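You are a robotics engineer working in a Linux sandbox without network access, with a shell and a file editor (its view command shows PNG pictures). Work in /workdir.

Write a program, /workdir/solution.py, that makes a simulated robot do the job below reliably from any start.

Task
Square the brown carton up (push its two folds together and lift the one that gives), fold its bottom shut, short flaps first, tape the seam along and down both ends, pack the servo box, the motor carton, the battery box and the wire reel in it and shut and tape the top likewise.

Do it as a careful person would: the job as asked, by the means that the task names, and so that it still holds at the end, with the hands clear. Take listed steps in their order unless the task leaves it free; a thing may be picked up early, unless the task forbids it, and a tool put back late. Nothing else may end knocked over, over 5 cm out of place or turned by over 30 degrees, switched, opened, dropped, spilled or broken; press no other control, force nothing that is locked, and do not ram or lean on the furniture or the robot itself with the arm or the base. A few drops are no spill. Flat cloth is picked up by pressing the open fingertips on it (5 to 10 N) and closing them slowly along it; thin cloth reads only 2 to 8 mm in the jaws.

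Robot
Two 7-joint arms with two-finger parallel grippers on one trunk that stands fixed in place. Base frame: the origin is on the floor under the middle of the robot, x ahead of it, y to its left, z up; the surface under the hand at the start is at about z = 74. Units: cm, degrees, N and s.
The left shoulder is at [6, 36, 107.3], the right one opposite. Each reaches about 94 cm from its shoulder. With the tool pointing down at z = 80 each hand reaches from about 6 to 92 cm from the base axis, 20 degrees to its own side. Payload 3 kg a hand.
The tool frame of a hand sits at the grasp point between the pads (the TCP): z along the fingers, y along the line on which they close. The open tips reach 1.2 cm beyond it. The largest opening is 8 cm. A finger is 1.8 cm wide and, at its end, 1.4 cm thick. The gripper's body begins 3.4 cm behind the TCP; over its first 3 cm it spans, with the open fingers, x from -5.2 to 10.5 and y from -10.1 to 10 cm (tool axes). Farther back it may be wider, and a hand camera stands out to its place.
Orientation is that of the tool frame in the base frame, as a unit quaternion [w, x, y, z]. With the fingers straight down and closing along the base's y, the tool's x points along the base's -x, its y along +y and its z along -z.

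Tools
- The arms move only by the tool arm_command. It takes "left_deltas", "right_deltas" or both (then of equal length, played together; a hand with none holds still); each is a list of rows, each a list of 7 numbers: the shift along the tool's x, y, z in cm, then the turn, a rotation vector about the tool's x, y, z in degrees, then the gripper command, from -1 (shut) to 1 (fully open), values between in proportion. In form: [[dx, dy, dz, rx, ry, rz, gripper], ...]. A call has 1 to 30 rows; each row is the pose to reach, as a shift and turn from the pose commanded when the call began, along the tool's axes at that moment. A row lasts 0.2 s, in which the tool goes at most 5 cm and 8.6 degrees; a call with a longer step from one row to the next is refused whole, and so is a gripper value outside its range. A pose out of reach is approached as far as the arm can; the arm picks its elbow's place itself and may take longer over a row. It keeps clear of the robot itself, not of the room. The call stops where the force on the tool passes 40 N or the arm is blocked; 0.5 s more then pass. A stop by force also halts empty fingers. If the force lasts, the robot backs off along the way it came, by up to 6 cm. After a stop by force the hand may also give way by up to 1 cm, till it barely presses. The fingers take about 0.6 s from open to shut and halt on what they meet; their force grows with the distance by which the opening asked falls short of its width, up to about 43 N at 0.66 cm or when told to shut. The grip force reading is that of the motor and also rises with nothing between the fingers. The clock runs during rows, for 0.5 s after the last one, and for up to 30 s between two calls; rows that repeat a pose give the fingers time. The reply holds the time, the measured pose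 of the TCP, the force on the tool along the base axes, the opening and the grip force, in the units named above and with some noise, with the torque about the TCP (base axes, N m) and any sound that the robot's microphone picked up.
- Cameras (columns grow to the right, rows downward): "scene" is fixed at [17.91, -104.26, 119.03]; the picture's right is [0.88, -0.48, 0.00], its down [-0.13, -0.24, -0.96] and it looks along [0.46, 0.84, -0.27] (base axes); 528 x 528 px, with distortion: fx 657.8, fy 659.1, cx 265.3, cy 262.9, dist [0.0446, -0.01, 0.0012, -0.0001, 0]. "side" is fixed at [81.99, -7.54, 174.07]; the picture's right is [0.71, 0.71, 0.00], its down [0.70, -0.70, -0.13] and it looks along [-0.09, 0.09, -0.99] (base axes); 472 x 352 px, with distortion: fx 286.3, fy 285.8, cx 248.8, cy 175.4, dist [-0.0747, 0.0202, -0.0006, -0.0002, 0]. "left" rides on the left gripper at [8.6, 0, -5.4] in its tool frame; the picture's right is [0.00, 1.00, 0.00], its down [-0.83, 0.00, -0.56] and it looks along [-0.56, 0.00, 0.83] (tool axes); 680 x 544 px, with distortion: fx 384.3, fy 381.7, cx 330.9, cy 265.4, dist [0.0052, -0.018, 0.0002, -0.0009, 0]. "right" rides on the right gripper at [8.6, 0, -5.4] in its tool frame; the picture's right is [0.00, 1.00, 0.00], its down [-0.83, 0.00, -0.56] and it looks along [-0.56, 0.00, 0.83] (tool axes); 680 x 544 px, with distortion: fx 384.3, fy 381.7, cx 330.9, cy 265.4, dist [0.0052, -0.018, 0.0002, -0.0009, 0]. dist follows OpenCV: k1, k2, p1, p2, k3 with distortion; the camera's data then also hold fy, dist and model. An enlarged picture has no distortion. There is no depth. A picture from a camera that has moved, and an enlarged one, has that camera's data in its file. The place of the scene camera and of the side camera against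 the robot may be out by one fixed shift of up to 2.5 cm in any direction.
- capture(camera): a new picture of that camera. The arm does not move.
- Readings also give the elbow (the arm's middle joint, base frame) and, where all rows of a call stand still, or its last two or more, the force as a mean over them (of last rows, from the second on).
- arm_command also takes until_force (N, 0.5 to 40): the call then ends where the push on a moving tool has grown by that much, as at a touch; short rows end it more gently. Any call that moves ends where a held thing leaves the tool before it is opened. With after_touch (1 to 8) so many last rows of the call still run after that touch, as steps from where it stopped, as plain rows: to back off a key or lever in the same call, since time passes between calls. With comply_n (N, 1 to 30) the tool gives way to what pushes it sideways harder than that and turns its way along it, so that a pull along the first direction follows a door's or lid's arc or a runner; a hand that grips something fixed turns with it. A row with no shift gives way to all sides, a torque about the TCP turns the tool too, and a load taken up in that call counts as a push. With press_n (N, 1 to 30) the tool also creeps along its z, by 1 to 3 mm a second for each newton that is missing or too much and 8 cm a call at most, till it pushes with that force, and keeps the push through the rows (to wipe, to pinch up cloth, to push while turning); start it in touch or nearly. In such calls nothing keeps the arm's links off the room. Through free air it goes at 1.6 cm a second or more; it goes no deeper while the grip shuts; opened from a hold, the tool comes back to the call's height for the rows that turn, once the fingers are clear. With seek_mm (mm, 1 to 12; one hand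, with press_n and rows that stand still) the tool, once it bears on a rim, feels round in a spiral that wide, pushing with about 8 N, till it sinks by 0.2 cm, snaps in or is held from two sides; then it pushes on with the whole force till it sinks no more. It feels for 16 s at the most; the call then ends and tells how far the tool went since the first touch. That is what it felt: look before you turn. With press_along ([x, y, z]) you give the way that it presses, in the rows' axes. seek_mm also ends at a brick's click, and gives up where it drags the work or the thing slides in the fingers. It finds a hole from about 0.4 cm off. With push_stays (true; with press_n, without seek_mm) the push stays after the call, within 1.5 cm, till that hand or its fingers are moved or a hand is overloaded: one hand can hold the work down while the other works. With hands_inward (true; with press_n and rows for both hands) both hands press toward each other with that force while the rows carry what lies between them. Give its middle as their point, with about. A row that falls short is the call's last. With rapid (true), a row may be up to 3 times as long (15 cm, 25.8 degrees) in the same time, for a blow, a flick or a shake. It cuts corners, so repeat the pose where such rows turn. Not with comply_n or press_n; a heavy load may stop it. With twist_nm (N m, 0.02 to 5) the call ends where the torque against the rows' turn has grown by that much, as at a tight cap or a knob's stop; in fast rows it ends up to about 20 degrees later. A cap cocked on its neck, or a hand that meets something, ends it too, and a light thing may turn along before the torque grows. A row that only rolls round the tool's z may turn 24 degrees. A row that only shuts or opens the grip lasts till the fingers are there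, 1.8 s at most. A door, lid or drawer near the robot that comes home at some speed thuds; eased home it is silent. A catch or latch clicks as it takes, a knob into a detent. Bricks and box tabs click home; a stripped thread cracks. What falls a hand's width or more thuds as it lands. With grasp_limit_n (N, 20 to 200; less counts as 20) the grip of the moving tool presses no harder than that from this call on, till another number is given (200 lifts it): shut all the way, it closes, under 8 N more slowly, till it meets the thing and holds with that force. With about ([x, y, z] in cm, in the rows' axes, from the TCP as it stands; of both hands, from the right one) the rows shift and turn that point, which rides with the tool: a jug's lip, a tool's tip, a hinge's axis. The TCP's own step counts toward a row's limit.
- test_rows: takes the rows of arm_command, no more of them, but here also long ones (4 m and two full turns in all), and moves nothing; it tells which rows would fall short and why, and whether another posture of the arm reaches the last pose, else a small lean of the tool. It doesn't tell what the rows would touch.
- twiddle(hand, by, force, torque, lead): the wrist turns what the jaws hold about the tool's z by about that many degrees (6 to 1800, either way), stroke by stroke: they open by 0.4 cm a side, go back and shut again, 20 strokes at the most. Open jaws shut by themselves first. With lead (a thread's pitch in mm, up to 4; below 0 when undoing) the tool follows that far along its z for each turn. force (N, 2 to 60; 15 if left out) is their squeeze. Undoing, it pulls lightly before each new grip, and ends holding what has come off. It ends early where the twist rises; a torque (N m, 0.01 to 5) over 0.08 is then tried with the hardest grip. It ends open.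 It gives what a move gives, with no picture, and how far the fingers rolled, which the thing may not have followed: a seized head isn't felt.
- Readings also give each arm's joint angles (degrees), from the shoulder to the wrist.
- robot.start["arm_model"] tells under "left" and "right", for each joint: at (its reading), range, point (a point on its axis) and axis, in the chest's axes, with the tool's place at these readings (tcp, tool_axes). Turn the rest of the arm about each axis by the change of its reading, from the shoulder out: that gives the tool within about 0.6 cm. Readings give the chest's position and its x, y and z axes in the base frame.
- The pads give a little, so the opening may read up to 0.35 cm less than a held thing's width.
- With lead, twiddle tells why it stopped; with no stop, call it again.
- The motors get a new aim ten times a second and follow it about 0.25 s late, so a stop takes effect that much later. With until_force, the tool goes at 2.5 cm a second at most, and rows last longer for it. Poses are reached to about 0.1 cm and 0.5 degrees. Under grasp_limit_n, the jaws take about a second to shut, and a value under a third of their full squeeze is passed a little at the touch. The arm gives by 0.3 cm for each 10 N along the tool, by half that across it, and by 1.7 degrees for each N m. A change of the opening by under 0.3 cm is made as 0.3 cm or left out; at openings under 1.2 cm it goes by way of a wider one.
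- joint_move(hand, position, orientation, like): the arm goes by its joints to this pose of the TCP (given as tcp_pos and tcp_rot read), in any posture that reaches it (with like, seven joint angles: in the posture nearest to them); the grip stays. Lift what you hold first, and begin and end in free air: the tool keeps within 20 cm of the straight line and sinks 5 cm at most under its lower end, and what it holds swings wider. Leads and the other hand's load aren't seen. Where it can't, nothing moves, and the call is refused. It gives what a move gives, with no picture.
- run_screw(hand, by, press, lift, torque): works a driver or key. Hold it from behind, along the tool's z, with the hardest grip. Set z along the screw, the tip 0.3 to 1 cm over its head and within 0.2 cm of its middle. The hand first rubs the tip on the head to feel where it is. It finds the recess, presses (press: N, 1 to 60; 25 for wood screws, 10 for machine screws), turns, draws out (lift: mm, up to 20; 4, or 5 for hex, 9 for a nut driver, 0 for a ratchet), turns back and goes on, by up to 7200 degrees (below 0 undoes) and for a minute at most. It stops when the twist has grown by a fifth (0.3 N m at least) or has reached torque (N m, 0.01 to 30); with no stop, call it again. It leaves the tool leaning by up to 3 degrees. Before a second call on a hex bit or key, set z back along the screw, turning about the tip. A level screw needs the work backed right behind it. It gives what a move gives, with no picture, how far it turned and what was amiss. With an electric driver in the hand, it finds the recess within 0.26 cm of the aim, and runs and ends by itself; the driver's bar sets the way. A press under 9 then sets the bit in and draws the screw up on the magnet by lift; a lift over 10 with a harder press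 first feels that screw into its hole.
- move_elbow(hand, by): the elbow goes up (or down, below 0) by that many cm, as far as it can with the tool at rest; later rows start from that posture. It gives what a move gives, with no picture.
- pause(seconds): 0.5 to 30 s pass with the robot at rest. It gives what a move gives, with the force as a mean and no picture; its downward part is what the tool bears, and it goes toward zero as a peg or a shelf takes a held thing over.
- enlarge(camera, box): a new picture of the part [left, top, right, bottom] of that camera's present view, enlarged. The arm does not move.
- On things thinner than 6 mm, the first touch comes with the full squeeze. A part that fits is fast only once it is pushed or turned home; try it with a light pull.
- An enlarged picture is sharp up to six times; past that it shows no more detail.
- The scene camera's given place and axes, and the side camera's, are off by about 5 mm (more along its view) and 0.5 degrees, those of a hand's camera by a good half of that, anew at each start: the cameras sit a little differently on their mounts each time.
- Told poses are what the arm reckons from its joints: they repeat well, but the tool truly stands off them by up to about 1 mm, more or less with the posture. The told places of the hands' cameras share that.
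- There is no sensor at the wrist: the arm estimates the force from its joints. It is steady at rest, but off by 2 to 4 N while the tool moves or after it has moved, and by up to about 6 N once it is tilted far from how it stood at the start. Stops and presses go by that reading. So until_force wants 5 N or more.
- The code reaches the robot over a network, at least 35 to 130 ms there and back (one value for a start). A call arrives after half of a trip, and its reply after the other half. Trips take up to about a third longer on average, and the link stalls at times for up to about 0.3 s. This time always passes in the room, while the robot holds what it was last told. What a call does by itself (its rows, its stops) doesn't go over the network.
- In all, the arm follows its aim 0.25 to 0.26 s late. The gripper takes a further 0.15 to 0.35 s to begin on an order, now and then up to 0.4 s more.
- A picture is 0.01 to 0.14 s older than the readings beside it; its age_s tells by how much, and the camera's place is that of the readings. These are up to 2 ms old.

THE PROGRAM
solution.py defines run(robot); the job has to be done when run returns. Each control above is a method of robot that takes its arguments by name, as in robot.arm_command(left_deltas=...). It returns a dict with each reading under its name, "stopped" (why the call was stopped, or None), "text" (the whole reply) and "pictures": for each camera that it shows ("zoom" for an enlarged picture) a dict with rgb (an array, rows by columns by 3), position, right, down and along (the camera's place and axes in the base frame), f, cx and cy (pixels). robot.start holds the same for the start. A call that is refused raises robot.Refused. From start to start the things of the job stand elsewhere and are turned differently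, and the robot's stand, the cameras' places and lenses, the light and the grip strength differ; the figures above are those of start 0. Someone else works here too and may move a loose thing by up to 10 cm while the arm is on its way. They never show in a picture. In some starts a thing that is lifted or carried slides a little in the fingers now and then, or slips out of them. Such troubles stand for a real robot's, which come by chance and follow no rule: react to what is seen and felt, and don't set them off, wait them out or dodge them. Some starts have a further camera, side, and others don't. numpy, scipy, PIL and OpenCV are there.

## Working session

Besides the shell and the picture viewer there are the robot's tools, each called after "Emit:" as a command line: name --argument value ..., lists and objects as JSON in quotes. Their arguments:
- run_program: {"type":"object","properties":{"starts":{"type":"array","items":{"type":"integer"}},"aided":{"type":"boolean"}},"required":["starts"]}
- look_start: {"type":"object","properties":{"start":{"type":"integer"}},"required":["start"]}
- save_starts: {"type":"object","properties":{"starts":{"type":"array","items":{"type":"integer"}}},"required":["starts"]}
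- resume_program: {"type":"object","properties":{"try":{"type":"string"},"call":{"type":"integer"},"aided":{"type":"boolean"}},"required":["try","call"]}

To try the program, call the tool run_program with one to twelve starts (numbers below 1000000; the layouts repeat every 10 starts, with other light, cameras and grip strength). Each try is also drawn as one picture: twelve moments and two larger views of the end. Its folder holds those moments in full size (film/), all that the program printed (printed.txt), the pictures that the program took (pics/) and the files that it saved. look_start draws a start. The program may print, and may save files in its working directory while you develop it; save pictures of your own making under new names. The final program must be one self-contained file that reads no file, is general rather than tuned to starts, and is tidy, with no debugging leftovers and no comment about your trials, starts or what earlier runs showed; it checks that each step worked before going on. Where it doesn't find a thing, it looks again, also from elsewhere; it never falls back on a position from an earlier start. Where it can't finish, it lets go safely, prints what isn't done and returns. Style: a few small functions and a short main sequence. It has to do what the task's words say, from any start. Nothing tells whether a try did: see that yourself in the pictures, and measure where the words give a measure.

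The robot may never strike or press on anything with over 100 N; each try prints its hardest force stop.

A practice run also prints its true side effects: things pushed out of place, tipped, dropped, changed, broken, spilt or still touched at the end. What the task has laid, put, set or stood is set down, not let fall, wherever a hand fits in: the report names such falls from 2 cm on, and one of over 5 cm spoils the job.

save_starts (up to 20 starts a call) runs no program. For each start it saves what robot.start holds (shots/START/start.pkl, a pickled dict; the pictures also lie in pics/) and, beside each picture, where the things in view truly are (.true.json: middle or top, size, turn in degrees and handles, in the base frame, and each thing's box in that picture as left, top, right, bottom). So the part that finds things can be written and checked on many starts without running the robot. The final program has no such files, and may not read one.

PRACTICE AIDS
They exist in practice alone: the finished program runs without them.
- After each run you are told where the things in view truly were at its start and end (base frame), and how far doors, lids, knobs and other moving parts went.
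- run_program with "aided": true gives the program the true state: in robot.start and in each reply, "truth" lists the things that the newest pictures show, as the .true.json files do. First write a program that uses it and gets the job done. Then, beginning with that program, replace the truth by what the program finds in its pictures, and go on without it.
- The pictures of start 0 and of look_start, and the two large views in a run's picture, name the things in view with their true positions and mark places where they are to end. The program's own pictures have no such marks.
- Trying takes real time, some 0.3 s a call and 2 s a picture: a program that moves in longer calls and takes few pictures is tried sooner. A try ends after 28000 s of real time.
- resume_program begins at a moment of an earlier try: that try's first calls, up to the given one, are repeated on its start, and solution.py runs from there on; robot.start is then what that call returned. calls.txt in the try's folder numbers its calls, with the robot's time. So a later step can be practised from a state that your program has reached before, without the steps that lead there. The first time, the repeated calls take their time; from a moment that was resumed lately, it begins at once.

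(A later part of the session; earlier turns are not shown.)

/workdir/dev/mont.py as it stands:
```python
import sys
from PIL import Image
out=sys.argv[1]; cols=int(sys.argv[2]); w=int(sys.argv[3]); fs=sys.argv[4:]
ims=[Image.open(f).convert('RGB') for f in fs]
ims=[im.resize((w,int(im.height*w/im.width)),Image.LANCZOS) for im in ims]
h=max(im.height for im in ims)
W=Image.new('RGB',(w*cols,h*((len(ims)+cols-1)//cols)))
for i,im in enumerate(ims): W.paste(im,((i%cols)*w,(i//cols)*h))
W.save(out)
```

```bash
cd /workdir && ls shots/0 shots/0/pics; python3 - <<'E'
import json,glob
for s in range(10):
    T={}
    for f in glob.glob(f'shots/{s}/pics/*.true.json'):
        d=json.load(open(f))
        for t in (d if isinstance(d,list) else d.get('things',d)): T[t['name']]=t
    print(s,[ (k,T[k].get('centre'),T[k].get('size'),T[k].get('yaw')) for k in T if k in('spares tray','red tape gun','brown carton')])
E
```

```text
shots/0:
pics
start.pkl

shots/0/pics:
000_left.json
000_left.png
000_left.true.json
000_right.json
000_right.png
000_right.true.json
000_scene.json
000_scene.png
000_scene.true.json
000_side.json
000_side.png
000_side.true.json
0 [('brown carton', [75.6, -4.7, 74.2], [22.0, 10.1, 0.4], -91.0), ('red tape gun', [76.7, -40.8, 76.9], [30.7, 12.5, 5.8], -14.0), ('spares tray', [74.1, 20.1, 74.6], [20.0, 24.0, 1.2], -179.0)]
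1 [('brown carton', [71.0, 4.3, 74.2], [22.0, 10.1, 0.4], -91.0), ('red tape gun', [70.7, -36.1, 76.9], [30.7, 12.5, 5.8], 4.0)]
2 [('brown carton', [74.2, 1.3, 74.2], [22.0, 10.1, 0.4], -103.0), ('red tape gun', [74.7, -38.0, 76.9], [30.7, 12.5, 5.8], 7.0)]
3 [('brown carton', [67.0, 2.4, 74.2], [22.0, 10.1, 0.4], -81.0), ('spares tray', [69.9, 32.4, 74.6], [20.0, 24.0, 1.2], -178.0)]
4 [('brown carton', [68.0, 4.9, 74.2], [22.0, 10.1, 0.4], -69.0), ('spares tray', [74.8, 34.1, 74.6], [20.0, 24.0, 1.2], 172.0)]
5 [('brown carton', [74.5, 2.1, 74.2], [22.0, 10.1, 0.4], -104.0), ('spares tray', [70.9, 41.9, 74.6], [20.0, 24.0, 1.2], 124.0)]
6 [('brown carton', [73.4, 0.3, 74.2], [22.0, 10.1, 0.4], -110.0)]
7 [('brown carton', [71.0, 0.5, 74.2], [22.0, 10.1, 0.4], -90.0), ('spares tray', [73.5, 39.2, 74.6], [20.0, 24.0, 1.2], 72.0)]
8 [('brown carton', [73.4, -0.6, 74.2], [22.0, 10.1, 0.4], -100.0), ('red tape gun', [77.7, -36.6, 76.9], [30.7, 12.5, 5.8], -11.0)]
9 [('brown carton', [68.7, -10.2, 74.2], [22.0, 10.1, 0.4], -73.0), ('spares tray', [74.3, 29.4, 74.6], [20.0, 24.0, 1.2], -178.0)]
```

```bash
cd /workdir && grep -h "heard\|TAPE\|tape the" runs/042_start31/detail.txt | cut -c1-150; echo; grep -h "heard\|TAPE\|tape the" runs/042_start33/detail.txt | cut -c1-150 | head -30; cat dev/tails.py; ls runs/042_start33 | head -70 | tr '\n' ' '
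```

```text
== tape the bottom
  #133 t203 feel_wall:625  r[ 85.  -12.9 102.6] F[ 7  0 -4] g2.2 heard=rip
  #134 t208 lay_tape:648  r[ 80.1 -11.2 108.2] F[6 0 4] g2.2 heard=rip, rip, rip
  #137 t220 lay_tape:651  r[ 53.9  -2.3 110.4] F[ 3  1 -5] g2.2 heard=rip, rip, rip, rip
  #144 t230 feel_wall:625  r[ 39.1   2.8 101.5] F[-4  3 -2] g2.2 heard=rip
  #145 t231 lay_tape:654  r[39.1  2.7 98.9] F[-2  4 -2] g2.2 heard=rip
  #146 t235 lay_tape:655  r[ 44.5   0.9 103.6] F[-2  3 -6] g2.2 heard=snap
TAPE 4902 10 1 [np.float64(83.12340061988203), np.float64(99.50108862758844)]
== tape the top
  #381 t575 feel_wall:625  r[ 85.5 -13.9  95.3] F[ 7  0 -5] g2.2 heard=rip
  #382 t581 lay_tape:648  r[ 80.7 -12.1 100.8] F[5 1 3] g2.2 heard=rip, rip, rip
  #385 t593 lay_tape:651  r[ 54.8  -2.4 103. ] F[ 3  2 -3] g2.2 heard=rip, rip, rip, rip
  #392 t602 feel_wall:625  r[40.1  3.1 94.2] F[-4  3 -2] g2.2 heard=rip
  #393 t604 lay_tape:654  r[40.1  3.1 91.6] F[-3  4 -1] g2.2 heard=rip
  #394 t608 lay_tape:655  r[45.5  1.  96.4] F[-1  3 -5] g2.2 heard=snap
TAPE 4362 10 1 [np.float64(77.36343916756502), np.float64(98.76506366463587)]

== tape the bottom
  #133 t214 feel_wall:625  r[ 85.4  -7.6 102.6] F[ 4  2 -7] g2.18 heard=rip
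  #134 t219 lay_tape:648  r[ 80.6  -6.2 108.3] F[6 2 3] g2.18 heard=rip, rip
  #137 t231 lay_tape:651  r[ 54.    1.9 110.4] F[ 0  2 -8] g2.18 heard=rip, rip, rip, rip
  #143 t240 feel_wall:625  r[ 38.8   6.6 101.4] F[-6  5 -6] g2.18 heard=rip
  #144 t242 lay_tape:654  r[38.9  6.6 98.9] F[-4  4 -5] g2.18 heard=rip
  #145 t245 lay_tape:655  r[ 44.3   4.9 103.6] F[-3  4 -7] g2.22 heard=snap
TAPE 4955 9 1 [np.float64(79.34467855782808), np.float64(62.77728575703213)]
tape the bottom: the tape does not hold the flaps
  #198 t317 feel_wall:625  r[ 85.3  -7.6 102.6] F[ 5  2 -7] g2.22 heard=rip
  #199 t323 lay_tape:648  r[ 80.4  -6.1 108.3] F[5 2 2] g2.18 heard=rip, rip
  #202 t334 lay_tape:651  r[ 53.9   1.8 110.4] F[ 2  3 -7] g2.18 heard=rip, rip, rip, rip
  #208 t343 feel_wall:625  r[ 38.7   6.4 101.4] F[-5  4 -7] g2.18 heard=rip
  #210 t346 lay_tape:654  r[38.9  6.3 98.9] F[-6  5 -4] g2.18 heard=rip
  #211 t350 lay_tape:655  r[ 44.4   4.6 103.7] F[-2  3 -8] g2.22 heard=snap
TAPE 4942 9 1 [np.float64(77.85707759914604), np.float64(77.52074128553608)]
tape the bottom: the tape did not run out to both ends
  #264 t421 feel_wall:625  r[ 85.3  -7.3 102.7] F[ 5  2 -7] g2.22 heard=rip
  #265 t427 lay_tape:648  r[ 80.6  -5.9 108.4] F[5 2 1] g2.18 heard=snap, rip, rip
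  #268 t438 lay_tape:651  r[ 53.9   1.8 110.4] F[ 1  3 -6] g2.18 heard=rip, rip, rip, rip
  #274 t447 feel_wall:625  r[ 38.6   6.2 101.5] F[-5  5 -5] g2.18 heard=rip
  #276 t450 lay_tape:654  r[38.9  6.1 98.9] F[-4  5 -4] g2.22 heard=rip
  #277 t454 lay_tape:655  r[ 44.4   4.5 103.7] F[-4  4 -8] g2.22 heard=snap
TAPE 4933 9 2 [np.float64(79.41405626567092), np.float64(78.24321610074075)]
tape the bottom: the tape did not run out to both ends
  #329 t528 feel_wall:625  r[ 85.7  -7.2 102.7] F[ 4  2 -7] g2.18 heard=rip
  #331 t535 lay_tape:648  r[ 80.7  -5.8 108.4] F[6 1 4] g2.18 heard=snap, rip, rip
  #334 t546 lay_tape:651  r[ 53.9   1.6 110.4] F[ 0  3 -7] g2.18 heard=rip, rip, rip, rip
  #341 t556 feel_wall:625  r[ 38.8   5.8 101.5] F[-7  4 -4] g2.18 heard=rip
  #342 t558 lay_tape:654  r[38.9  5.8 98.9] F[-6  4 -3] g2.18 heard=rip
exec(open('dev/lib.py').read())
out=[]; top=float(sys.argv[1])
for r in sys.argv[2:]:
  r='runs/'+r+'/'; K=pickle.load(open(r+'K.pkl','rb'))
  for n,s in (('far',-11.35),('near',11.35)):
    p=pickle.load(open(r+n+'.pkl','rb'))
    nn,zz=np.meshgrid(np.arange(-9,9,.04),np.arange(top+2,top-11,-.04))
    uv=project(p,at(K,np.stack([nn,np.full_like(nn,s),zz],-1).reshape(-1,3))).reshape(*nn.shape,2).astype(np.float32)
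    im=np.clip(cv2.remap(p['rgb'],uv,None,cv2.INTER_CUBIC)*1.8,0,255).astype(np.uint8)
    for d in range(0,11): y=int((2+d)/.04); im[y,:150:2]=255
    out.append(im)
Image.fromarray(np.hstack(out)).save('tmp/m.png')
calls.txt detail.txt film film.png fit001.jpg fit002.jpg fit003.jpg fit004.jpg fit005.jpg fit006.jpg fit007.jpg fit008.jpg fit009.jpg fit010.jpg fit011.jpg fit012.jpg fit013.jpg fit014.jpg fit015.jpg fit016.jpg fit017.jpg fit018.jpg fit019.jpg fit020.jpg fit021.jpg fit022.jpg fit023.jpg fit024.jpg fit025.jpg fit026.jpg fit027.jpg fit028.jpg fit029.jpg fit030.jpg fit031.jpg fit032.jpg fit033.jpg fit034.jpg fit035.jpg fit036.jpg fit037.jpg fit038.jpg fit039.jpg fit040.jpg fit041.jpg fit042.jpg fit043.jpg fit044.jpg fit045.jpg fit046.jpg fit047.jpg fit048.jpg fit049.jpg fit050.jpg fit051.jpg fit052.jpg fit053.jpg fit054.jpg fit055.jpg fit056.jpg fit057.jpg fit058.jpg fit059.jpg fit060.jpg fit061.jpg log.pkl pics printed.txt solution.py 
```

```bash
cd /workdir && python3 dev/mont.py tmp/m.png 1 1360 runs/042_start32/fit033.jpg $(ls runs/042_start31/fit*.jpg | tail -1); grep -n "TAPE" -B3 runs/042_start33/detail.txt | head -8
```

```text
151-  #158 t270 rest:312 joint_move r[ 59.8 -19.4 121.3] F[ 1 -1  0] g8.0
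152-  fit29 card [ 64.44  -1.24  73.8   87.91 102.52  79.34  62.78] overlap 0.947 (0.7s)
153-   ERR standing [ 0.35 -0.1   0.  ] yaw 0.6 true corner 89.8
154:TAPE 4955 9 1 [np.float64(79.34467855782808), np.float64(62.77728575703213)]
--
220-  #224 t374 rest:312 joint_move r[ 59.8 -19.4 121.3] F[0 1 0] g8.0
221-  fit37 card [ 64.5   -1.3   74.57  88.51 119.08  77.86  77.52] overlap 0.948 (0.7s)
222-   ERR standing [ 0.23 -0.09  0.  ] yaw 1.1 true corner 89.7
```

View /workdir/tmp/m.png

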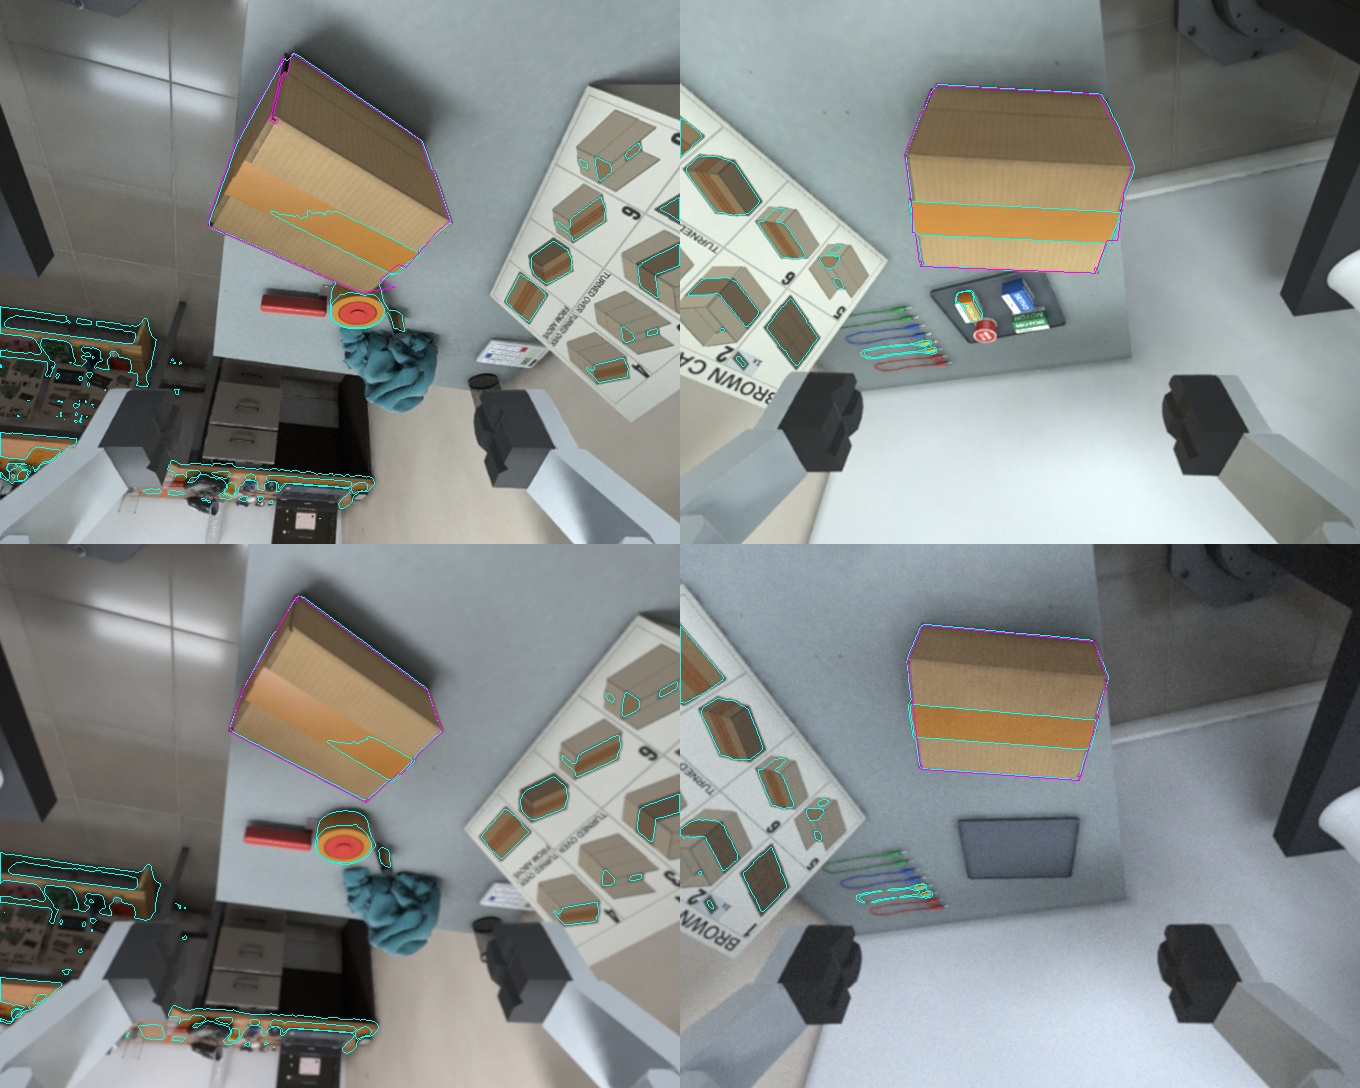

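```bash
cd /workdir && for r in 042_start31 042_start32 042_start33; do echo $r; grep -h "HELD red\|TAPE" runs/$r/detail.txt | cut -c1-120 | head -9; done; grep -n "far" dev/e3.py dev/e4.py | head -20; sed -n 118,152p runs/042_start33/detail.txt | cut -c1-160
```

```text
042_start31
   HELD red tape gun true [-3.58  1.79 -0.02] seen [-4.07  1.85  0.1 ] guess [-3.6   1.85 -0.  ] tilt 0
   HELD red tape gun true [-3.52  1.74  0.  ] seen [-2.67  1.85 -0.08] guess [-3.6   1.85 -0.  ] tilt 91
   HELD red tape gun true [-3.57  1.66 -0.05] seen [-4.29  1.85  0.22] guess [-3.6   1.85 -0.  ] tilt 90
TAPE 4902 10 1 [np.float64(83.12340061988203), np.float64(99.50108862758844)]
   HELD red tape gun true [-3.58  1.74  0.03] seen [-4.08  1.85  0.18] guess [-3.6   1.85 -0.  ] tilt 0
   HELD red tape gun true [-3.51  1.73  0.05] seen [-2.55  1.85 -0.04] guess [-3.6   1.85 -0.  ] tilt 90
   HELD red tape gun true [-3.58  1.71  0.1 ] seen [-4.22  1.85  0.27] guess [-3.6   1.85 -0.  ] tilt 90
TAPE 4362 10 1 [np.float64(77.36343916756502), np.float64(98.76506366463587)]
042_start32
   HELD red tape gun true [-3.93  1.67  0.03] seen [-4.59  1.85  0.34] guess [-3.6   1.85 -0.  ] tilt 0
   HELD red tape gun true [-3.98  1.7   0.09] seen [-4.62  1.85  0.54] guess [-3.6   1.85 -0.  ] tilt 90
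   HELD red tape gun true [-3.99  1.73 -0.12] seen [-4.58  1.85  0.25] guess [-3.6   1.85 -0.  ] tilt 89
TAPE 5054 9 1 [np.float64(77.48335888870496), np.float64(60.15179309061747)]
   HELD red tape gun true [-3.9   1.75  0.03] seen [-4.65  1.85  0.33] guess [-3.6   1.85 -0.  ] tilt 0
   HELD red tape gun true [-3.92  1.76  0.09] seen [-2.59  1.85  0.16] guess [-3.6   1.85 -0.  ] tilt 90
   HELD red tape gun true [-3.83  1.68  0.06] seen [-4.61  1.85  0.41] guess [-3.6   1.85 -0.  ] tilt 0
   HELD red tape gun true [-3.88  1.8   0.  ] seen [-4.37  1.85  0.35] guess [-3.6   1.85 -0.  ] tilt 91
042_start33
   HELD red tape gun true [-3.84  1.72 -0.03] seen [-5.67  1.85  0.66] guess [-3.6   1.85 -0.  ] tilt 0
   HELD red tape gun true [-3.78  1.76 -0.01] seen [-6.05  1.85  0.85] guess [-3.6   1.85 -0.  ] tilt 90
   HELD red tape gun true [-3.8   1.74 -0.05] seen [-4.48  1.85  0.11] guess [-3.6   1.85 -0.  ] tilt 90
TAPE 4955 9 1 [np.float64(79.34467855782808), np.float64(62.77728575703213)]
   HELD red tape gun true [-3.84  1.72 -0.04] seen [-5.37  1.85  0.59] guess [-3.6   1.85 -0.  ] tilt 0
   HELD red tape gun true [-3.69  1.75  0.06] seen [-4.96  1.85  0.34] guess [-3.6   1.85 -0.  ] tilt 90
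   HELD red tape gun true [-3.83  1.7   0.02] seen [-4.4   1.85  0.01] guess [-3.6   1.85 -0.  ] tilt 89
TAPE 4942 9 1 [np.float64(77.85707759914604), np.float64(77.52074128553608)]
   HELD red tape gun true [-3.86  1.74 -0.08] seen [-6.17  1.85  0.55] guess [-3.6   1.85 -0.  ] tilt 0
  #126 t208 lay_tape:646  r[ 87.7  -8.3 102.5] F[ 0  2 -6] g2.18
  #127 t209 feel_wall:625  r[ 87.   -8.1 102.6] F[ 0  4 -8] g2.18
  #128 t210 feel_wall:625  r[ 86.6  -8.  102.6] F[ 0  3 -8] g2.18
  #129 t210 feel_wall:625  r[ 86.3  -7.9 102.6] F[ 0  4 -8] g2.18
  #130 t211 feel_wall:625  r[ 86.   -7.8 102.6] F[ 0  3 -7] g2.18
  #131 t212 feel_wall:625  r[ 85.8  -7.7 102.6] F[ 0  3 -7] g2.18
  #132 t213 feel_wall:625  r[ 85.6  -7.7 102.5] F[ 3  3 -7] g2.18
  #133 t214 feel_wall:625  r[ 85.4  -7.6 102.6] F[ 4  2 -7] g2.18 heard=rip
  #134 t219 lay_tape:648  r[ 80.6  -6.2 108.3] F[6 2 3] g2.18 heard=rip, rip
  #135 t223 lay_tape:649  l[66.2  4.1 95.4] F[0 0 2] g6.01
  #136 t224 lay_tape:650  l[66.2  4.  93.2] F[-2  2 14] g6.01
  #137 t231 lay_tape:651  r[ 54.    1.9 110.4] F[ 0  2 -8] g2.18 heard=rip, rip, rip, rip
  #138 t236 lay_tape:652  r[ 37.4   7.  101.5] F[ 0  3 -5] g2.18
  #139 t237 feel_wall:625  r[ 37.9   6.8 101.4] F[ 0  3 -7] g2.18
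  #140 t238 feel_wall:625  r[ 38.1   6.7 101.4] F[-1  4 -7] g2.18
  #141 t238 feel_wall:625  r[ 38.4   6.6 101.4] F[-1  4 -7] g2.18
  #142 t239 feel_wall:625  r[ 38.6   6.6 101.4] F[-3  4 -7] g2.18
  #143 t240 feel_wall:625  r[ 38.8   6.6 101.4] F[-6  5 -6] g2.18 heard=rip
  #144 t242 lay_tape:654  r[38.9  6.6 98.9] F[-4  4 -5] g2.18 heard=rip
  #145 t245 lay_tape:655  r[ 44.3   4.9 103.6] F[-3  4 -7] g2.22 heard=snap
  #146 t247 lay_tape:656  r[ 40.7   6.  103.5] F[ 0  2 -7] g2.22
  #147 t248 lay_tape:657  l[ 70.5  17.9 103.4] F[0 0 2] g6.01
  #148 t250 lay_tape:658  r[ 47.8   3.8 109.8] F[-1  3 -8] g2.18
  fit28 gun [-0.88  0.05  1.02] overlap 0.919 (0.1s)
   MOVED red tape gun [ 86.9  -8.1 107.8] -> [ 50.4   3.  106.6] -17.0 90
   HELD red tape gun true [-3.8   1.74 -0.05] seen [-4.48  1.85  0.11] guess [-3.6   1.85 -0.  ] tilt 90
  #151 t257 tape:689  r[ 66.6 -34.6  94.7] F[ 0  0 -4] g2.18
  #152 t259 tape:689  r[ 69.3 -33.7  79.9] F[-1  0 -4] g2.18
  #153 t261 tape:690  r[ 69.4 -33.8  76.9] F[ 1  0 -1] g2.18 stopped=stopped in row 1 (right hand): the force on the tool changed by as much as was asked; the c
  #154 t262 tape:691  r[ 69.4 -33.8  76.9] F[0 0 2] g6.01
  #155 t264 tape:692  r[ 69.6 -33.7  92. ] F[0 1 0] g6.01
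  #156 t267 rest:310  l[ 59.8  15.9 121.3] F[-2 -1  2] g8.0 r[ 60.3 -19.4 121.4] F[0 0 0] g8.0
  #157 t269 rest:312 joint_move l[ 59.8  15.9 121.3] F[-1  0  2] g8.0
  #158 t270 rest:312 joint_move r[ 59.8 -19.4 121.3] F[ 1 -1  0] g8.0
  fit29 card [ 64.44  -1.24  73.8   87.91 102.52  79.34  62.78] overlap 0.947 (0.7s)
```

```bash
cd /workdir && grep -n "pack the servo box" -A75 runs/042_start31/detail.txt | grep -v "rest:" | cut -c1-170 | head -120
```

```text
183:== pack the servo box
184-  fit34 card [ 64.68  -6.08  69.44  90.86  -0.68 -69.31 -70.  ] overlap 0.967 (0.7s)
185-  #198 t320 find_thing:364  l[ 74.9  28.6 113.4] F[1 0 1] g7.97
186-  fit35 blue [ 78.96  33.91 -99.94] overlap 0.888 (0.1s)
187-  #200 t321 find_thing:364  l[80.3 29.  90.5] F[ 0 -1  0] g7.97
188-  fit36 blue [ 78.72  33.86 -99.6 ] overlap 0.929 (0.1s)
189-   ERR servo box [-0.08  0.11  0.  ] yaw -0.6
190-  #203 t324 take_part:717  l[78.7 33.9 82.5] F[-1 -1  2] g6.58
191-  fit37 blue [-2.29 -0.32] overlap 0.915 (0.1s)
192:pack the servo box: the servo box has been moved
193-  #205 t325 withdraw:765  l[78.7 33.9 82.5] F[-1 -1  2] g7.97
194-  #206 t328 withdraw:766  l[ 78.6  33.5 109.9] F[-1  2 -1] g7.97
195-  #207 t330 withdraw:768 joint_move l[ 56.  30. 116.] F[0 1 1] g7.97
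196-  #208 t331 withdraw:765  r[ 59.8 -23.6 121.3] F[ 1  1 -1] g8.0
197-  #209 t332 withdraw:766  r[ 59.6 -24.1 123.3] F[1 1 1] g8.0
198-  #210 t334 withdraw:768 joint_move r[ 56.  -30.1 116. ] F[0 2 1] g8.0
202-  fit38 card [ 64.69  -6.02  69.54  90.81  -0.49 -68.85 -70.86] overlap 0.968 (0.7s)
203-   MOVED servo box [78.6 33.8 76.1] -> [75.6 33.5 76.1] -97.0 0
204-  #217 t342 find_thing:364  l[ 74.9  28.6 113.4] F[ 0 -2  1] g7.97
205-  fit39 blue [ 75.82  33.68 -96.72] overlap 0.859 (0.1s)
206-  #219 t344 find_thing:364  l[77.2 28.7 90.4] F[1 1 0] g7.97
207-  fit40 blue [ 75.67  33.6  -97.25] overlap 0.931 (0.1s)
208-   ERR servo box [-0.11  0.05  0.  ] yaw -0.2
209-  #222 t346 take_part:717  l[75.7 33.6 82.5] F[1 0 0] g6.58
210-  fit41 blue [ 0.03 -0.16] overlap 0.847 (0.1s)
211-  #224 t349 take_part:719  l[75.6 33.6 77.5] F[0 2 2] g6.58
212-  #225 t350 take_part:720  l[75.6 33.6 77.5] F[0 1 2] g4.38
213-  fit42 blue [ 0.12 -0.41  2.35] overlap 0.867 (0.1s)
214-   HELD servo box true [-0.31  0.06  1.38] seen [-0.06  0.    0.98] guess [-0.24  0.    1.38] tilt 0
215-  #228 t355 pack:747  l[65.3 -4.5 96.6] F[-1  0  1] g4.38
216-  fit43 blue [-0.17  0.04 -0.63] overlap 0.787 (0.1s)
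217-   MOVED servo box [75.7 33.5 76.1] -> [65.4 -4.3 95.1] -110.0 12
218-   HELD servo box true [-0.31  0.01  1.45] seen [-0.43  0.    1.42] guess [-0.24  0.    1.38] tilt 12
219-  #231 t362 pack:749  l[66.  -2.6 82.6] F[1 0 0] g4.38
220-  #232 t364 set_down:728  l[66.2 -2.9 78.4] F[1 0 1] g4.38 TEXT: ['the left forearm leant on something, up to 27 N']
221-  #233 t366 set_down:729  l[66.2 -2.8 78.3] F[0 1 2] g5.88 TEXT: ['the left forearm leant on something, up to 27 N']
222-  #234 t368 pack:754  l[65.3 -4.4 95.8] F[0 1 0] g5.88 TEXT: ['the left forearm leant on something, up to 21 N']
226-  fit44 card [ 64.73  -6.04  69.85  90.69   0.31 -69.74 -69.75] overlap 0.942 (0.7s)
227-   MOVED servo box [65.4 -4.3 95.1] -> [66.4 -2.5 76.1] -110.0 0
228-== pack the motor carton
229-  fit45 card [ 64.72  -5.98  69.79  91.05  -0.06 -69.23 -70.35] overlap 0.942 (0.8s)
230-  #244 t376 find_thing:364  l[ 74.9  28.6 113.2] F[-1 -1  2] g7.97
231-  fit46 green [ 76.43  25.31 -17.04] overlap 0.889 (0.1s)
232-  #246 t378 find_thing:364  l[77.8 20.3 90.2] F[-2  0  1] g7.97
233-  fit47 green [ 76.33  25.43 -17.06] overlap 0.932 (0.1s)
234-   ERR motor carton [-0.01  0.14  0.  ] yaw -0.1
235-  #249 t381 take_part:717  l[76.4 25.4 82.1] F[ 0 -1  0] g6.25
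236-  fit48 green [-0.08 -0.11] overlap 0.949 (0.1s)
237-  #251 t384 take_part:719  l[76.3 25.4 77.1] F[-1  1  2] g6.25
238-  #252 t386 take_part:720  l[76.3 25.4 77.1] F[-1  1  2] g3.92
239-  fit49 green [-0.69  0.53 25.19] overlap 0.867 (0.1s)
240-   HELD motor carton true [-0.35  0.05  1.16] seen [-0.54  0.    1.72] guess [-0.37  0.    1.14] tilt 0
241-  #255 t392 pack:747  l[64.2 -7.3 95.6] F[0 1 0] g3.92
242-  fit50 green [0.13 0.05 2.5 ] overlap 0.835 (0.1s)
243-   MOVED motor carton [76.3 25.5 75.9] -> [64.2 -7.6 94.5] 70.0 8
244-   HELD motor carton true [-0.24 -0.06  1.14] seen [-0.2   0.    1.21] guess [-0.37  0.    1.14] tilt 8
245-  #258 t399 pack:749  l[63.5 -9.2 81.6] F[1 1 0] g3.92
246-  #259 t402 set_down:728  l[63.6 -9.2 77.5] F[ 0 -1  3] g3.92 stopped=stopped in row 2 (left hand): the force on the tool changed by as much as was asked; the command
247-  #260 t403 set_down:729  l[63.6 -9.2 77.5] F[0 0 3] g5.42
248-  #261 t405 pack:754  l[64.2 -7.3 95.6] F[0 1 0] g5.42
252-  fit51 card [ 64.68  -6.07  69.61  91.23  -0.01 -69.16 -69.93] overlap 0.926 (0.8s)
253-   MOVED motor carton [64.2 -7.6 94.5] -> [63.5 -9.5 75.8] 70.0 0
254-== pack the battery box
255-  fit52 card [ 64.73  -6.06  69.67  90.78   0.02 -69.29 -70.26] overlap 0.927 (0.7s)
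256-  #271 t416 find_thing:364  l[ 74.9  28.6 113.2] F[0 0 0] g8.0
257-  fit53 orange [  68.27   36.48 -108.08] overlap 0.872 (0.1s)
258-  #273 t418 find_thing:364  l[69.6 31.6 90.3] F[ 0 -1  1] g8.0
259-  fit54 orange [  68.25   36.38 -108.78] overlap 0.899 (0.1s)
260-   ERR battery box [-0.09  0.03  0.  ] yaw -0.8
261-  #276 t420 take_part:717  l[68.3 36.4 82.3] F[1 0 0] g5.8
262-  fit55 orange [ 0.01 -0.3 ] overlap 0.706 (0.1s)
263-  #278 t423 take_part:719  l[68.2 36.4 77.3] F[0 1 2] g5.8
264-  #279 t424 take_part:720  l[68.2 36.4 77.3] F[0 1 1] g3.58
265-  fit56 orange [-0.21 -0.16 -0.93] overlap 0.825 (0.1s)
266-   HELD battery box true [-0.34  0.01  1.27] seen [-0.46  0.    1.12] guess [-0.23  0.    1.28] tilt 0
267-  #282 t431 pack:747  l[64.2 -7.4 98.7] F[-1  2 -1] g3.58
```

```bash
cd /workdir && grep -h "leant" runs/042_start3*/detail.txt | cut -c1-200; python3 - <<'E'
import pickle
L=pickle.load(open('runs/042_start31/log.pkl','rb'))
for i,(n,k,r) in enumerate(L):
    if isinstance(r,dict) and 'leant' in r.get('text',''):
        print(i,n); print(r['text']); print()
        break
for j in range(i-4,i+4):
    r=L[j][2]
    if 'left_elbow' in r: print(j,r['left_elbow'],r['left_joint angles'],r['right_elbow'], r['right_tcp_pos'])
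E
ls runs/042_start31/film; cat dev/f2.py | head -120
```

```text
  #232 t364 set_down:728  l[66.2 -2.9 78.4] F[1 0 1] g4.38 TEXT: ['the left forearm leant on something, up to 27 N']
  #233 t366 set_down:729  l[66.2 -2.8 78.3] F[0 1 2] g5.88 TEXT: ['the left forearm leant on something, up to 27 N']
  #234 t368 pack:754  l[65.3 -4.4 95.8] F[0 1 0] g5.88 TEXT: ['the left forearm leant on something, up to 21 N']
232 arm_command
time_s: 364.4
left_tcp_pos: [66.15, -2.89, 78.38]
left_tcp_rot: [-0.102, 0.805, 0.562, 0.159]
left_force: [1.3, 0.5, 1.1]
left_moment: [-0.07, 0.35, 0.08]
left_finger_gap: 4.38
left_gripper_force: 20.7
left_joint angles: [34.1, 55.7, 4.3, 75.5, -29.3, 58.2, -55.8]
left_elbow: [31.11, 18.28, 118.29]
right_tcp_pos: [59.71, -23.61, 121.28]
right_tcp_rot: [0.083, -0.605, 0.79, 0.064]
right_force: [1.1, 0.8, -0.6]
right_moment: [-0.06, 0.23, 0.13]
right_finger_gap: 8.0
right_gripper_force: 0.0
right_joint angles: [8.3, -5.3, 1.0, 105.5, 11.4, 75.1, -68.1]
right_elbow: [11.18, -35.11, 139.51]
left joints allow a turn about the tool's z of: [160.0, -200.0]
the left forearm leant on something, up to 27 N
chest position: [-0.05, -0.01, 107.3]
chest axes: [[1.0, 0.0, 0.0005], [0.0, 1.0, -0.0001], [-0.0005, 0.0001, 1.0]]

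228 [27.81, 19.88, 125.51] [33.9, 41.6, 8.2, 73.0, -27.2, 75.3, -60.8] [11.18, -35.11, 139.51] [59.75, -23.59, 121.29]
231 [30.29, 18.9, 120.8] [33.8, 50.9, 4.9, 77.6, -28.7, 61.3, -57.2] [11.18, -35.11, 139.51] [59.76, -23.61, 121.25]
232 [31.11, 18.28, 118.29] [34.1, 55.7, 4.3, 75.5, -29.3, 58.2, -55.8] [11.18, -35.11, 139.51] [59.71, -23.61, 121.28]
233 [31.2, 18.29, 118.2] [33.9, 56.0, 4.5, 75.1, -29.1, 58.7, -56.2] [11.18, -35.11, 139.51] [59.72, -23.61, 121.28]
234 [27.89, 19.59, 125.11] [34.8, 42.5, 6.9, 72.2, -26.2, 75.8, -61.6] [11.18, -35.11, 139.51] [59.77, -23.62, 121.24]
235 [13.79, 33.01, 138.9] [15.0, 0.2, 6.3, 99.8, 10.4, 72.9, -56.1] [11.18, -35.11, 139.51] [59.82, -23.63, 121.22]
00_0s.png
01_60s.png
02_140s.png
03_238s.png
04_322s.png
05_373s.png
06_425s.png
07_468s.png
08_535s.png
09_545s.png
10_593s.png
11_635s.png
"""kinematic dry run of dev/main.py with clearance checks: f2.py LAYOUT [verbose]"""
import sys, json, glob, pickle, inspect
sys.path.insert(0,'/workdir/dev')
import numpy as np, kin
from kin import fk, jac, err, LIM
src=open('/workdir/dev/main.py').read()
for a in sys.argv[3:]:
    o,n=a.split('=>'); assert o in src,o; src=src.replace(o,n)
exec(compile(src,'main','exec'))
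np.set_printoptions(precision=1,suppress=True,linewidth=200)
S=int(sys.argv[1]); V=int(sys.argv[2]) if len(sys.argv)>2 else 0
GUNS=[(76.7,-40.8,-14),(70.7,-36.1,4),(74.7,-38,7),(73.1,-32,2),(73.5,-27.1,3),(72.1,-34,0),(84.1,-39.3,-17),(71.8,-39.1,0),(77.7,-36.6,-11),(69.1,-43.7,-6)]
T={}
for f in glob.glob(f'/workdir/shots/{S}/pics/*.true.json')+glob.glob(f'/workdir/shots/{S+10}/pics/*.true.json'):
    d=json.load(open(f)); T.update({t['name']:t for t in (d if isinstance(d,list) else d['things'])})
FR={p.name:pose(T[p.name]['centre'],rot(Z,T[p.name]['yaw'])) for p in PARTS}
G=pose((*GUNS[S][:2],76.9),rot(Z,GUNS[S][2]))
tc=np.mean([F[:3,3] for F in FR.values()],0)
TRAY=pose((tc[0],tc[1],74.6),rot(Z,T['wire reel']['yaw']))
def sbox(F,size):
    I=inv(F)
    def f(P):
        q=np.abs(carried(I,P))-np.array(size)/2; return norm(np.maximum(q,0),axis=1)+np.minimum(q.max(1),0)
    return f
def scyl(F,r,h):
    I=inv(F)
    def f(P):
        p=carried(I,P); q=np.column_stack([norm(p[:,:2],axis=1)-r,np.abs(p[:,2])-h/2]); return norm(np.maximum(q,0),axis=1)+np.minimum(q.max(1),0)
    return f
OBS={'table':sbox(pose((85,0,72.5)),(68,150,3)),'wall':lambda P:57-P[:,1],'tray':sbox(TRAY,(20,24,1.2)),
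     'handle':sbox(G@pose((-8.8,-1.85,0)),(13,2.1,3.1)),'roll':scyl(G@pose((3.7,.85,.25)),5.35,5.3),
     'board':sbox(pose((99,-10,86),rot(Y,27)),(.5,50,27)),**{p.name:sbox(FR[p.name],p.size) for p in PARTS}}
def grid(x,y,z,n=(3,3,3)): return np.array([(a,b,c) for a in np.linspace(*x,n[0]) for b in np.linspace(*y,n[1]) for c in np.linspace(*z,n[2])])
BODY=np.vstack([grid((-2,2),(-10.1,10.1),(-3.6,-3.6),(2,11,1)),grid((-2.6,2.6),(-10.1,10.1),(-10,-10),(2,11,1)),grid((-5.2,-2.9),(-3,3),(-8.3,-4.7),(2,3,2)),grid((7.5,11),(-1.4,1.4),(-8.5,-5),(2,2,2))])
def cloud(h,q,gap):
    Tt,pts,ax=fk(h,q)
    fing=np.vstack([grid((-.9,.9),(s*gap/2,s*(gap/2+1.6)),(-1,1.1),(2,2,2)) for s in (1,-1)])
    P=[carried(Tt,BODY),carried(Tt,[(0,0,z) for z in np.linspace(-14,-26,5)]),np.linspace(pts[3],pts[5],8),np.linspace(pts[5],pts[6],3)]
    R=np.concatenate([np.zeros(len(P[0])),np.full(5,4.6),np.full(8,6.),np.full(3,5.5)])
    return np.vstack(P),R,carried(Tt,fing),pts
def follow_ik(h,q,Gl):
    q=np.array(q,float)
    for i in range(30):
        Tt,pts,ax=fk(h,q); J=jac(Tt,pts,ax); e=err(Tt,Gl)
        if np.abs(e).max()<2e-4 and i: break
        e=e*min(1,.05/max(np.abs(e).max(),1e-9))
        q=np.clip(q+np.degrees(J.T@np.linalg.solve(J@J.T+1e-4*np.eye(6),e)),LIM[:,0],LIM[:,1])
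    return q
def where():
    f=[x for x in inspect.stack() if x.filename=='main' and x.function not in ('call','play','follow','both','move','grip','<genexpr>','settle','run_gun')][0]
    return f'{f.function}:{f.lineno}'
class Fake:
    class Refused(Exception): pass
    def __init__(s):
        s.start=pickle.load(open(f'/workdir/shots/{S}/start.pkl','rb'))
        s.q={h:np.array(s.start[h+'_joint angles'],float) for h in HANDS}; s.gap={h:8. for h in HANDS}; s.t=0
        s.cmd={h:fk(h,s.q[h])[0] for h in HANDS}; s.start=s.read()
    def read(s):
        r=dict(stopped=None,text='',time_s=s.t,pictures={})
        for h in HANDS:
            Tt=s.cmd[h]; q=Rotation.from_matrix(Tt[:3,:3]).as_quat()
            r.update({h+'_tcp_pos':Tt[:3,3],h+'_tcp_rot':q[[3,0,1,2]],h+'_force':np.zeros(3),h+'_finger_gap':s.gap[h]})
        return r
    def arm_command(s,**kw):
        hs=[h for h in HANDS if h+'_deltas' in kw]; base=dict(s.cmd); bad={}
        def flag(k,v,lim,info=''):
            if v<lim and v<bad.get(k,(99,))[0]: bad[k]=(round(float(v),1),info)
        w=where()
        for i in range(len(kw[hs[0]+'_deltas'])):
            for h in hs:
                r=kw[h+'_deltas'][i]; s.cmd[h]=base[h]@pose(r[:3],rot(r[3:6],1)); s.q[h]=follow_ik(h,s.q[h],s.cmd[h]); s.gap[h]=(r[6]+1)*4
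            C={h:cloud(h,s.q[h],s.gap[h]) for h in HANDS}
            for h in hs:
                P,R,F,pts=C[h]; d=apart(fk(h,s.q[h])[0],s.cmd[h])
                flag(h[0]+' LIMIT',kin.margin(s.q[h]),4,s.q[h].round()); flag(h[0]+' MISS',-(d[0]+d[1]/5),-.3); flag(h[0]+' J6',s.q[h][5],8)
                for n,f in OBS.items():
                    flag(f'{h[0]} {n}',(f(P)-R).min(),1.2 if n not in('wall','board') else 3,int(np.argmin(f(P)-R)))
                    if n!='table' and not w.startswith(('tape','pack','take','pick','put')): flag(f'{h[0]} finger {n}',f(F).min(),1)
            a,b=C['left'],C['right']
            flag('arms',(norm(a[0][:,None]-b[0][None],axis=2)-a[1][:,None]-b[1][None]).min(),3)
        if bad or V>1: print('   ',w,*[f'{k} {v[0]} {v[1]};' for k,v in bad.items()],*([f'{h[0]}{s.cmd[h][:3,3]} q{s.q[h].round()}' for h in hs] if V else []))
        s.t+=.2*(i+1)+.5
        return s.read()
    def joint_move(s,hand,position,orientation,like=None):
        Gl=pose(position,Rotation.from_quat(np.array(orientation)[[1,2,3,0]]).as_matrix())
        q0=s.q[hand]; s.q[hand],e,_=kin.ik(hand,Gl,like,200); s.cmd[hand]=Gl; s.t+=2
        if V>1 or e>.3: print('    settle',hand,q0.round(),s.q[hand].round(),round(e,1))
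        return s.read()
    def pause(s,seconds): s.t+=seconds; return s.read()
t=T['brown carton']; FLAT=pose((*t['centre'][:2],74),rot(Z,t['yaw']+90))@pose(-7.5*Y)
ly=[0]
def find_lying(arms,place):
    rest(arms,place); ly[0]+=1
    return Carton(FLAT if ly[0]==1 else pose(place-3*X),2 if ly[0]<4 else 88,0,0,[])
STATE={'shorts':0,'longs':0}
class FV:
    def blob(s,*a): return [0]*1000 if STATE.get('in') else []
def find_standing(arms,place,height):
    rest(arms,place); return Carton(pose(place+height*Z,rot(Z,WORK_YAW)),90,STATE['shorts'],[STATE['longs']]*2,[FV()])
def find_thing(arms,hand,name,colour,solids,spots,distance):
    F=G if hand=='right' else FR[name]
    arms.move(hand,viewpoint(hand,np.array(spots[0]),45,17),gap=8); arms.move(hand,viewpoint(hand,F[:3,3],distance,17)); return F
def in_hand(arms,hand,colour,solids,guess):
    [OBS.pop(p.name,0) for p in PARTS if p.colour==colour]; return guess
def expect_unmoved(*a): pass
def feel_wall(arms,frame,side,height,lean):
    arms.move('right',with_roller(frame,side*11.7,height,lean)); return side*11.7
def expect(a,b): pass
arms=Arms(Fake()); place=choose_place(arms); print('LAYOUT',S,'place',place)
for step,args,state in [(bring,(),{}),(bring,(),{}),(square_up,(),{}),(stand_up,(),{}),(fold_shorts,(ON_FLAPS,),{}),(fold_longs,(ON_FLAPS,),{}),(tape,(ON_FLAPS,),{}),(turn_over,(),{}),(spread_longs,(),{}),
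    *[(pack,(p,),{}) for p in PARTS],(fold_shorts,(TOP,),{'longs':-70}),(fold_longs,(TOP,),{}),(tape,(TOP,),{})]:
    STATE.update(state); step(arms,place,*args)
print('time',round(arms.robot.t))
```

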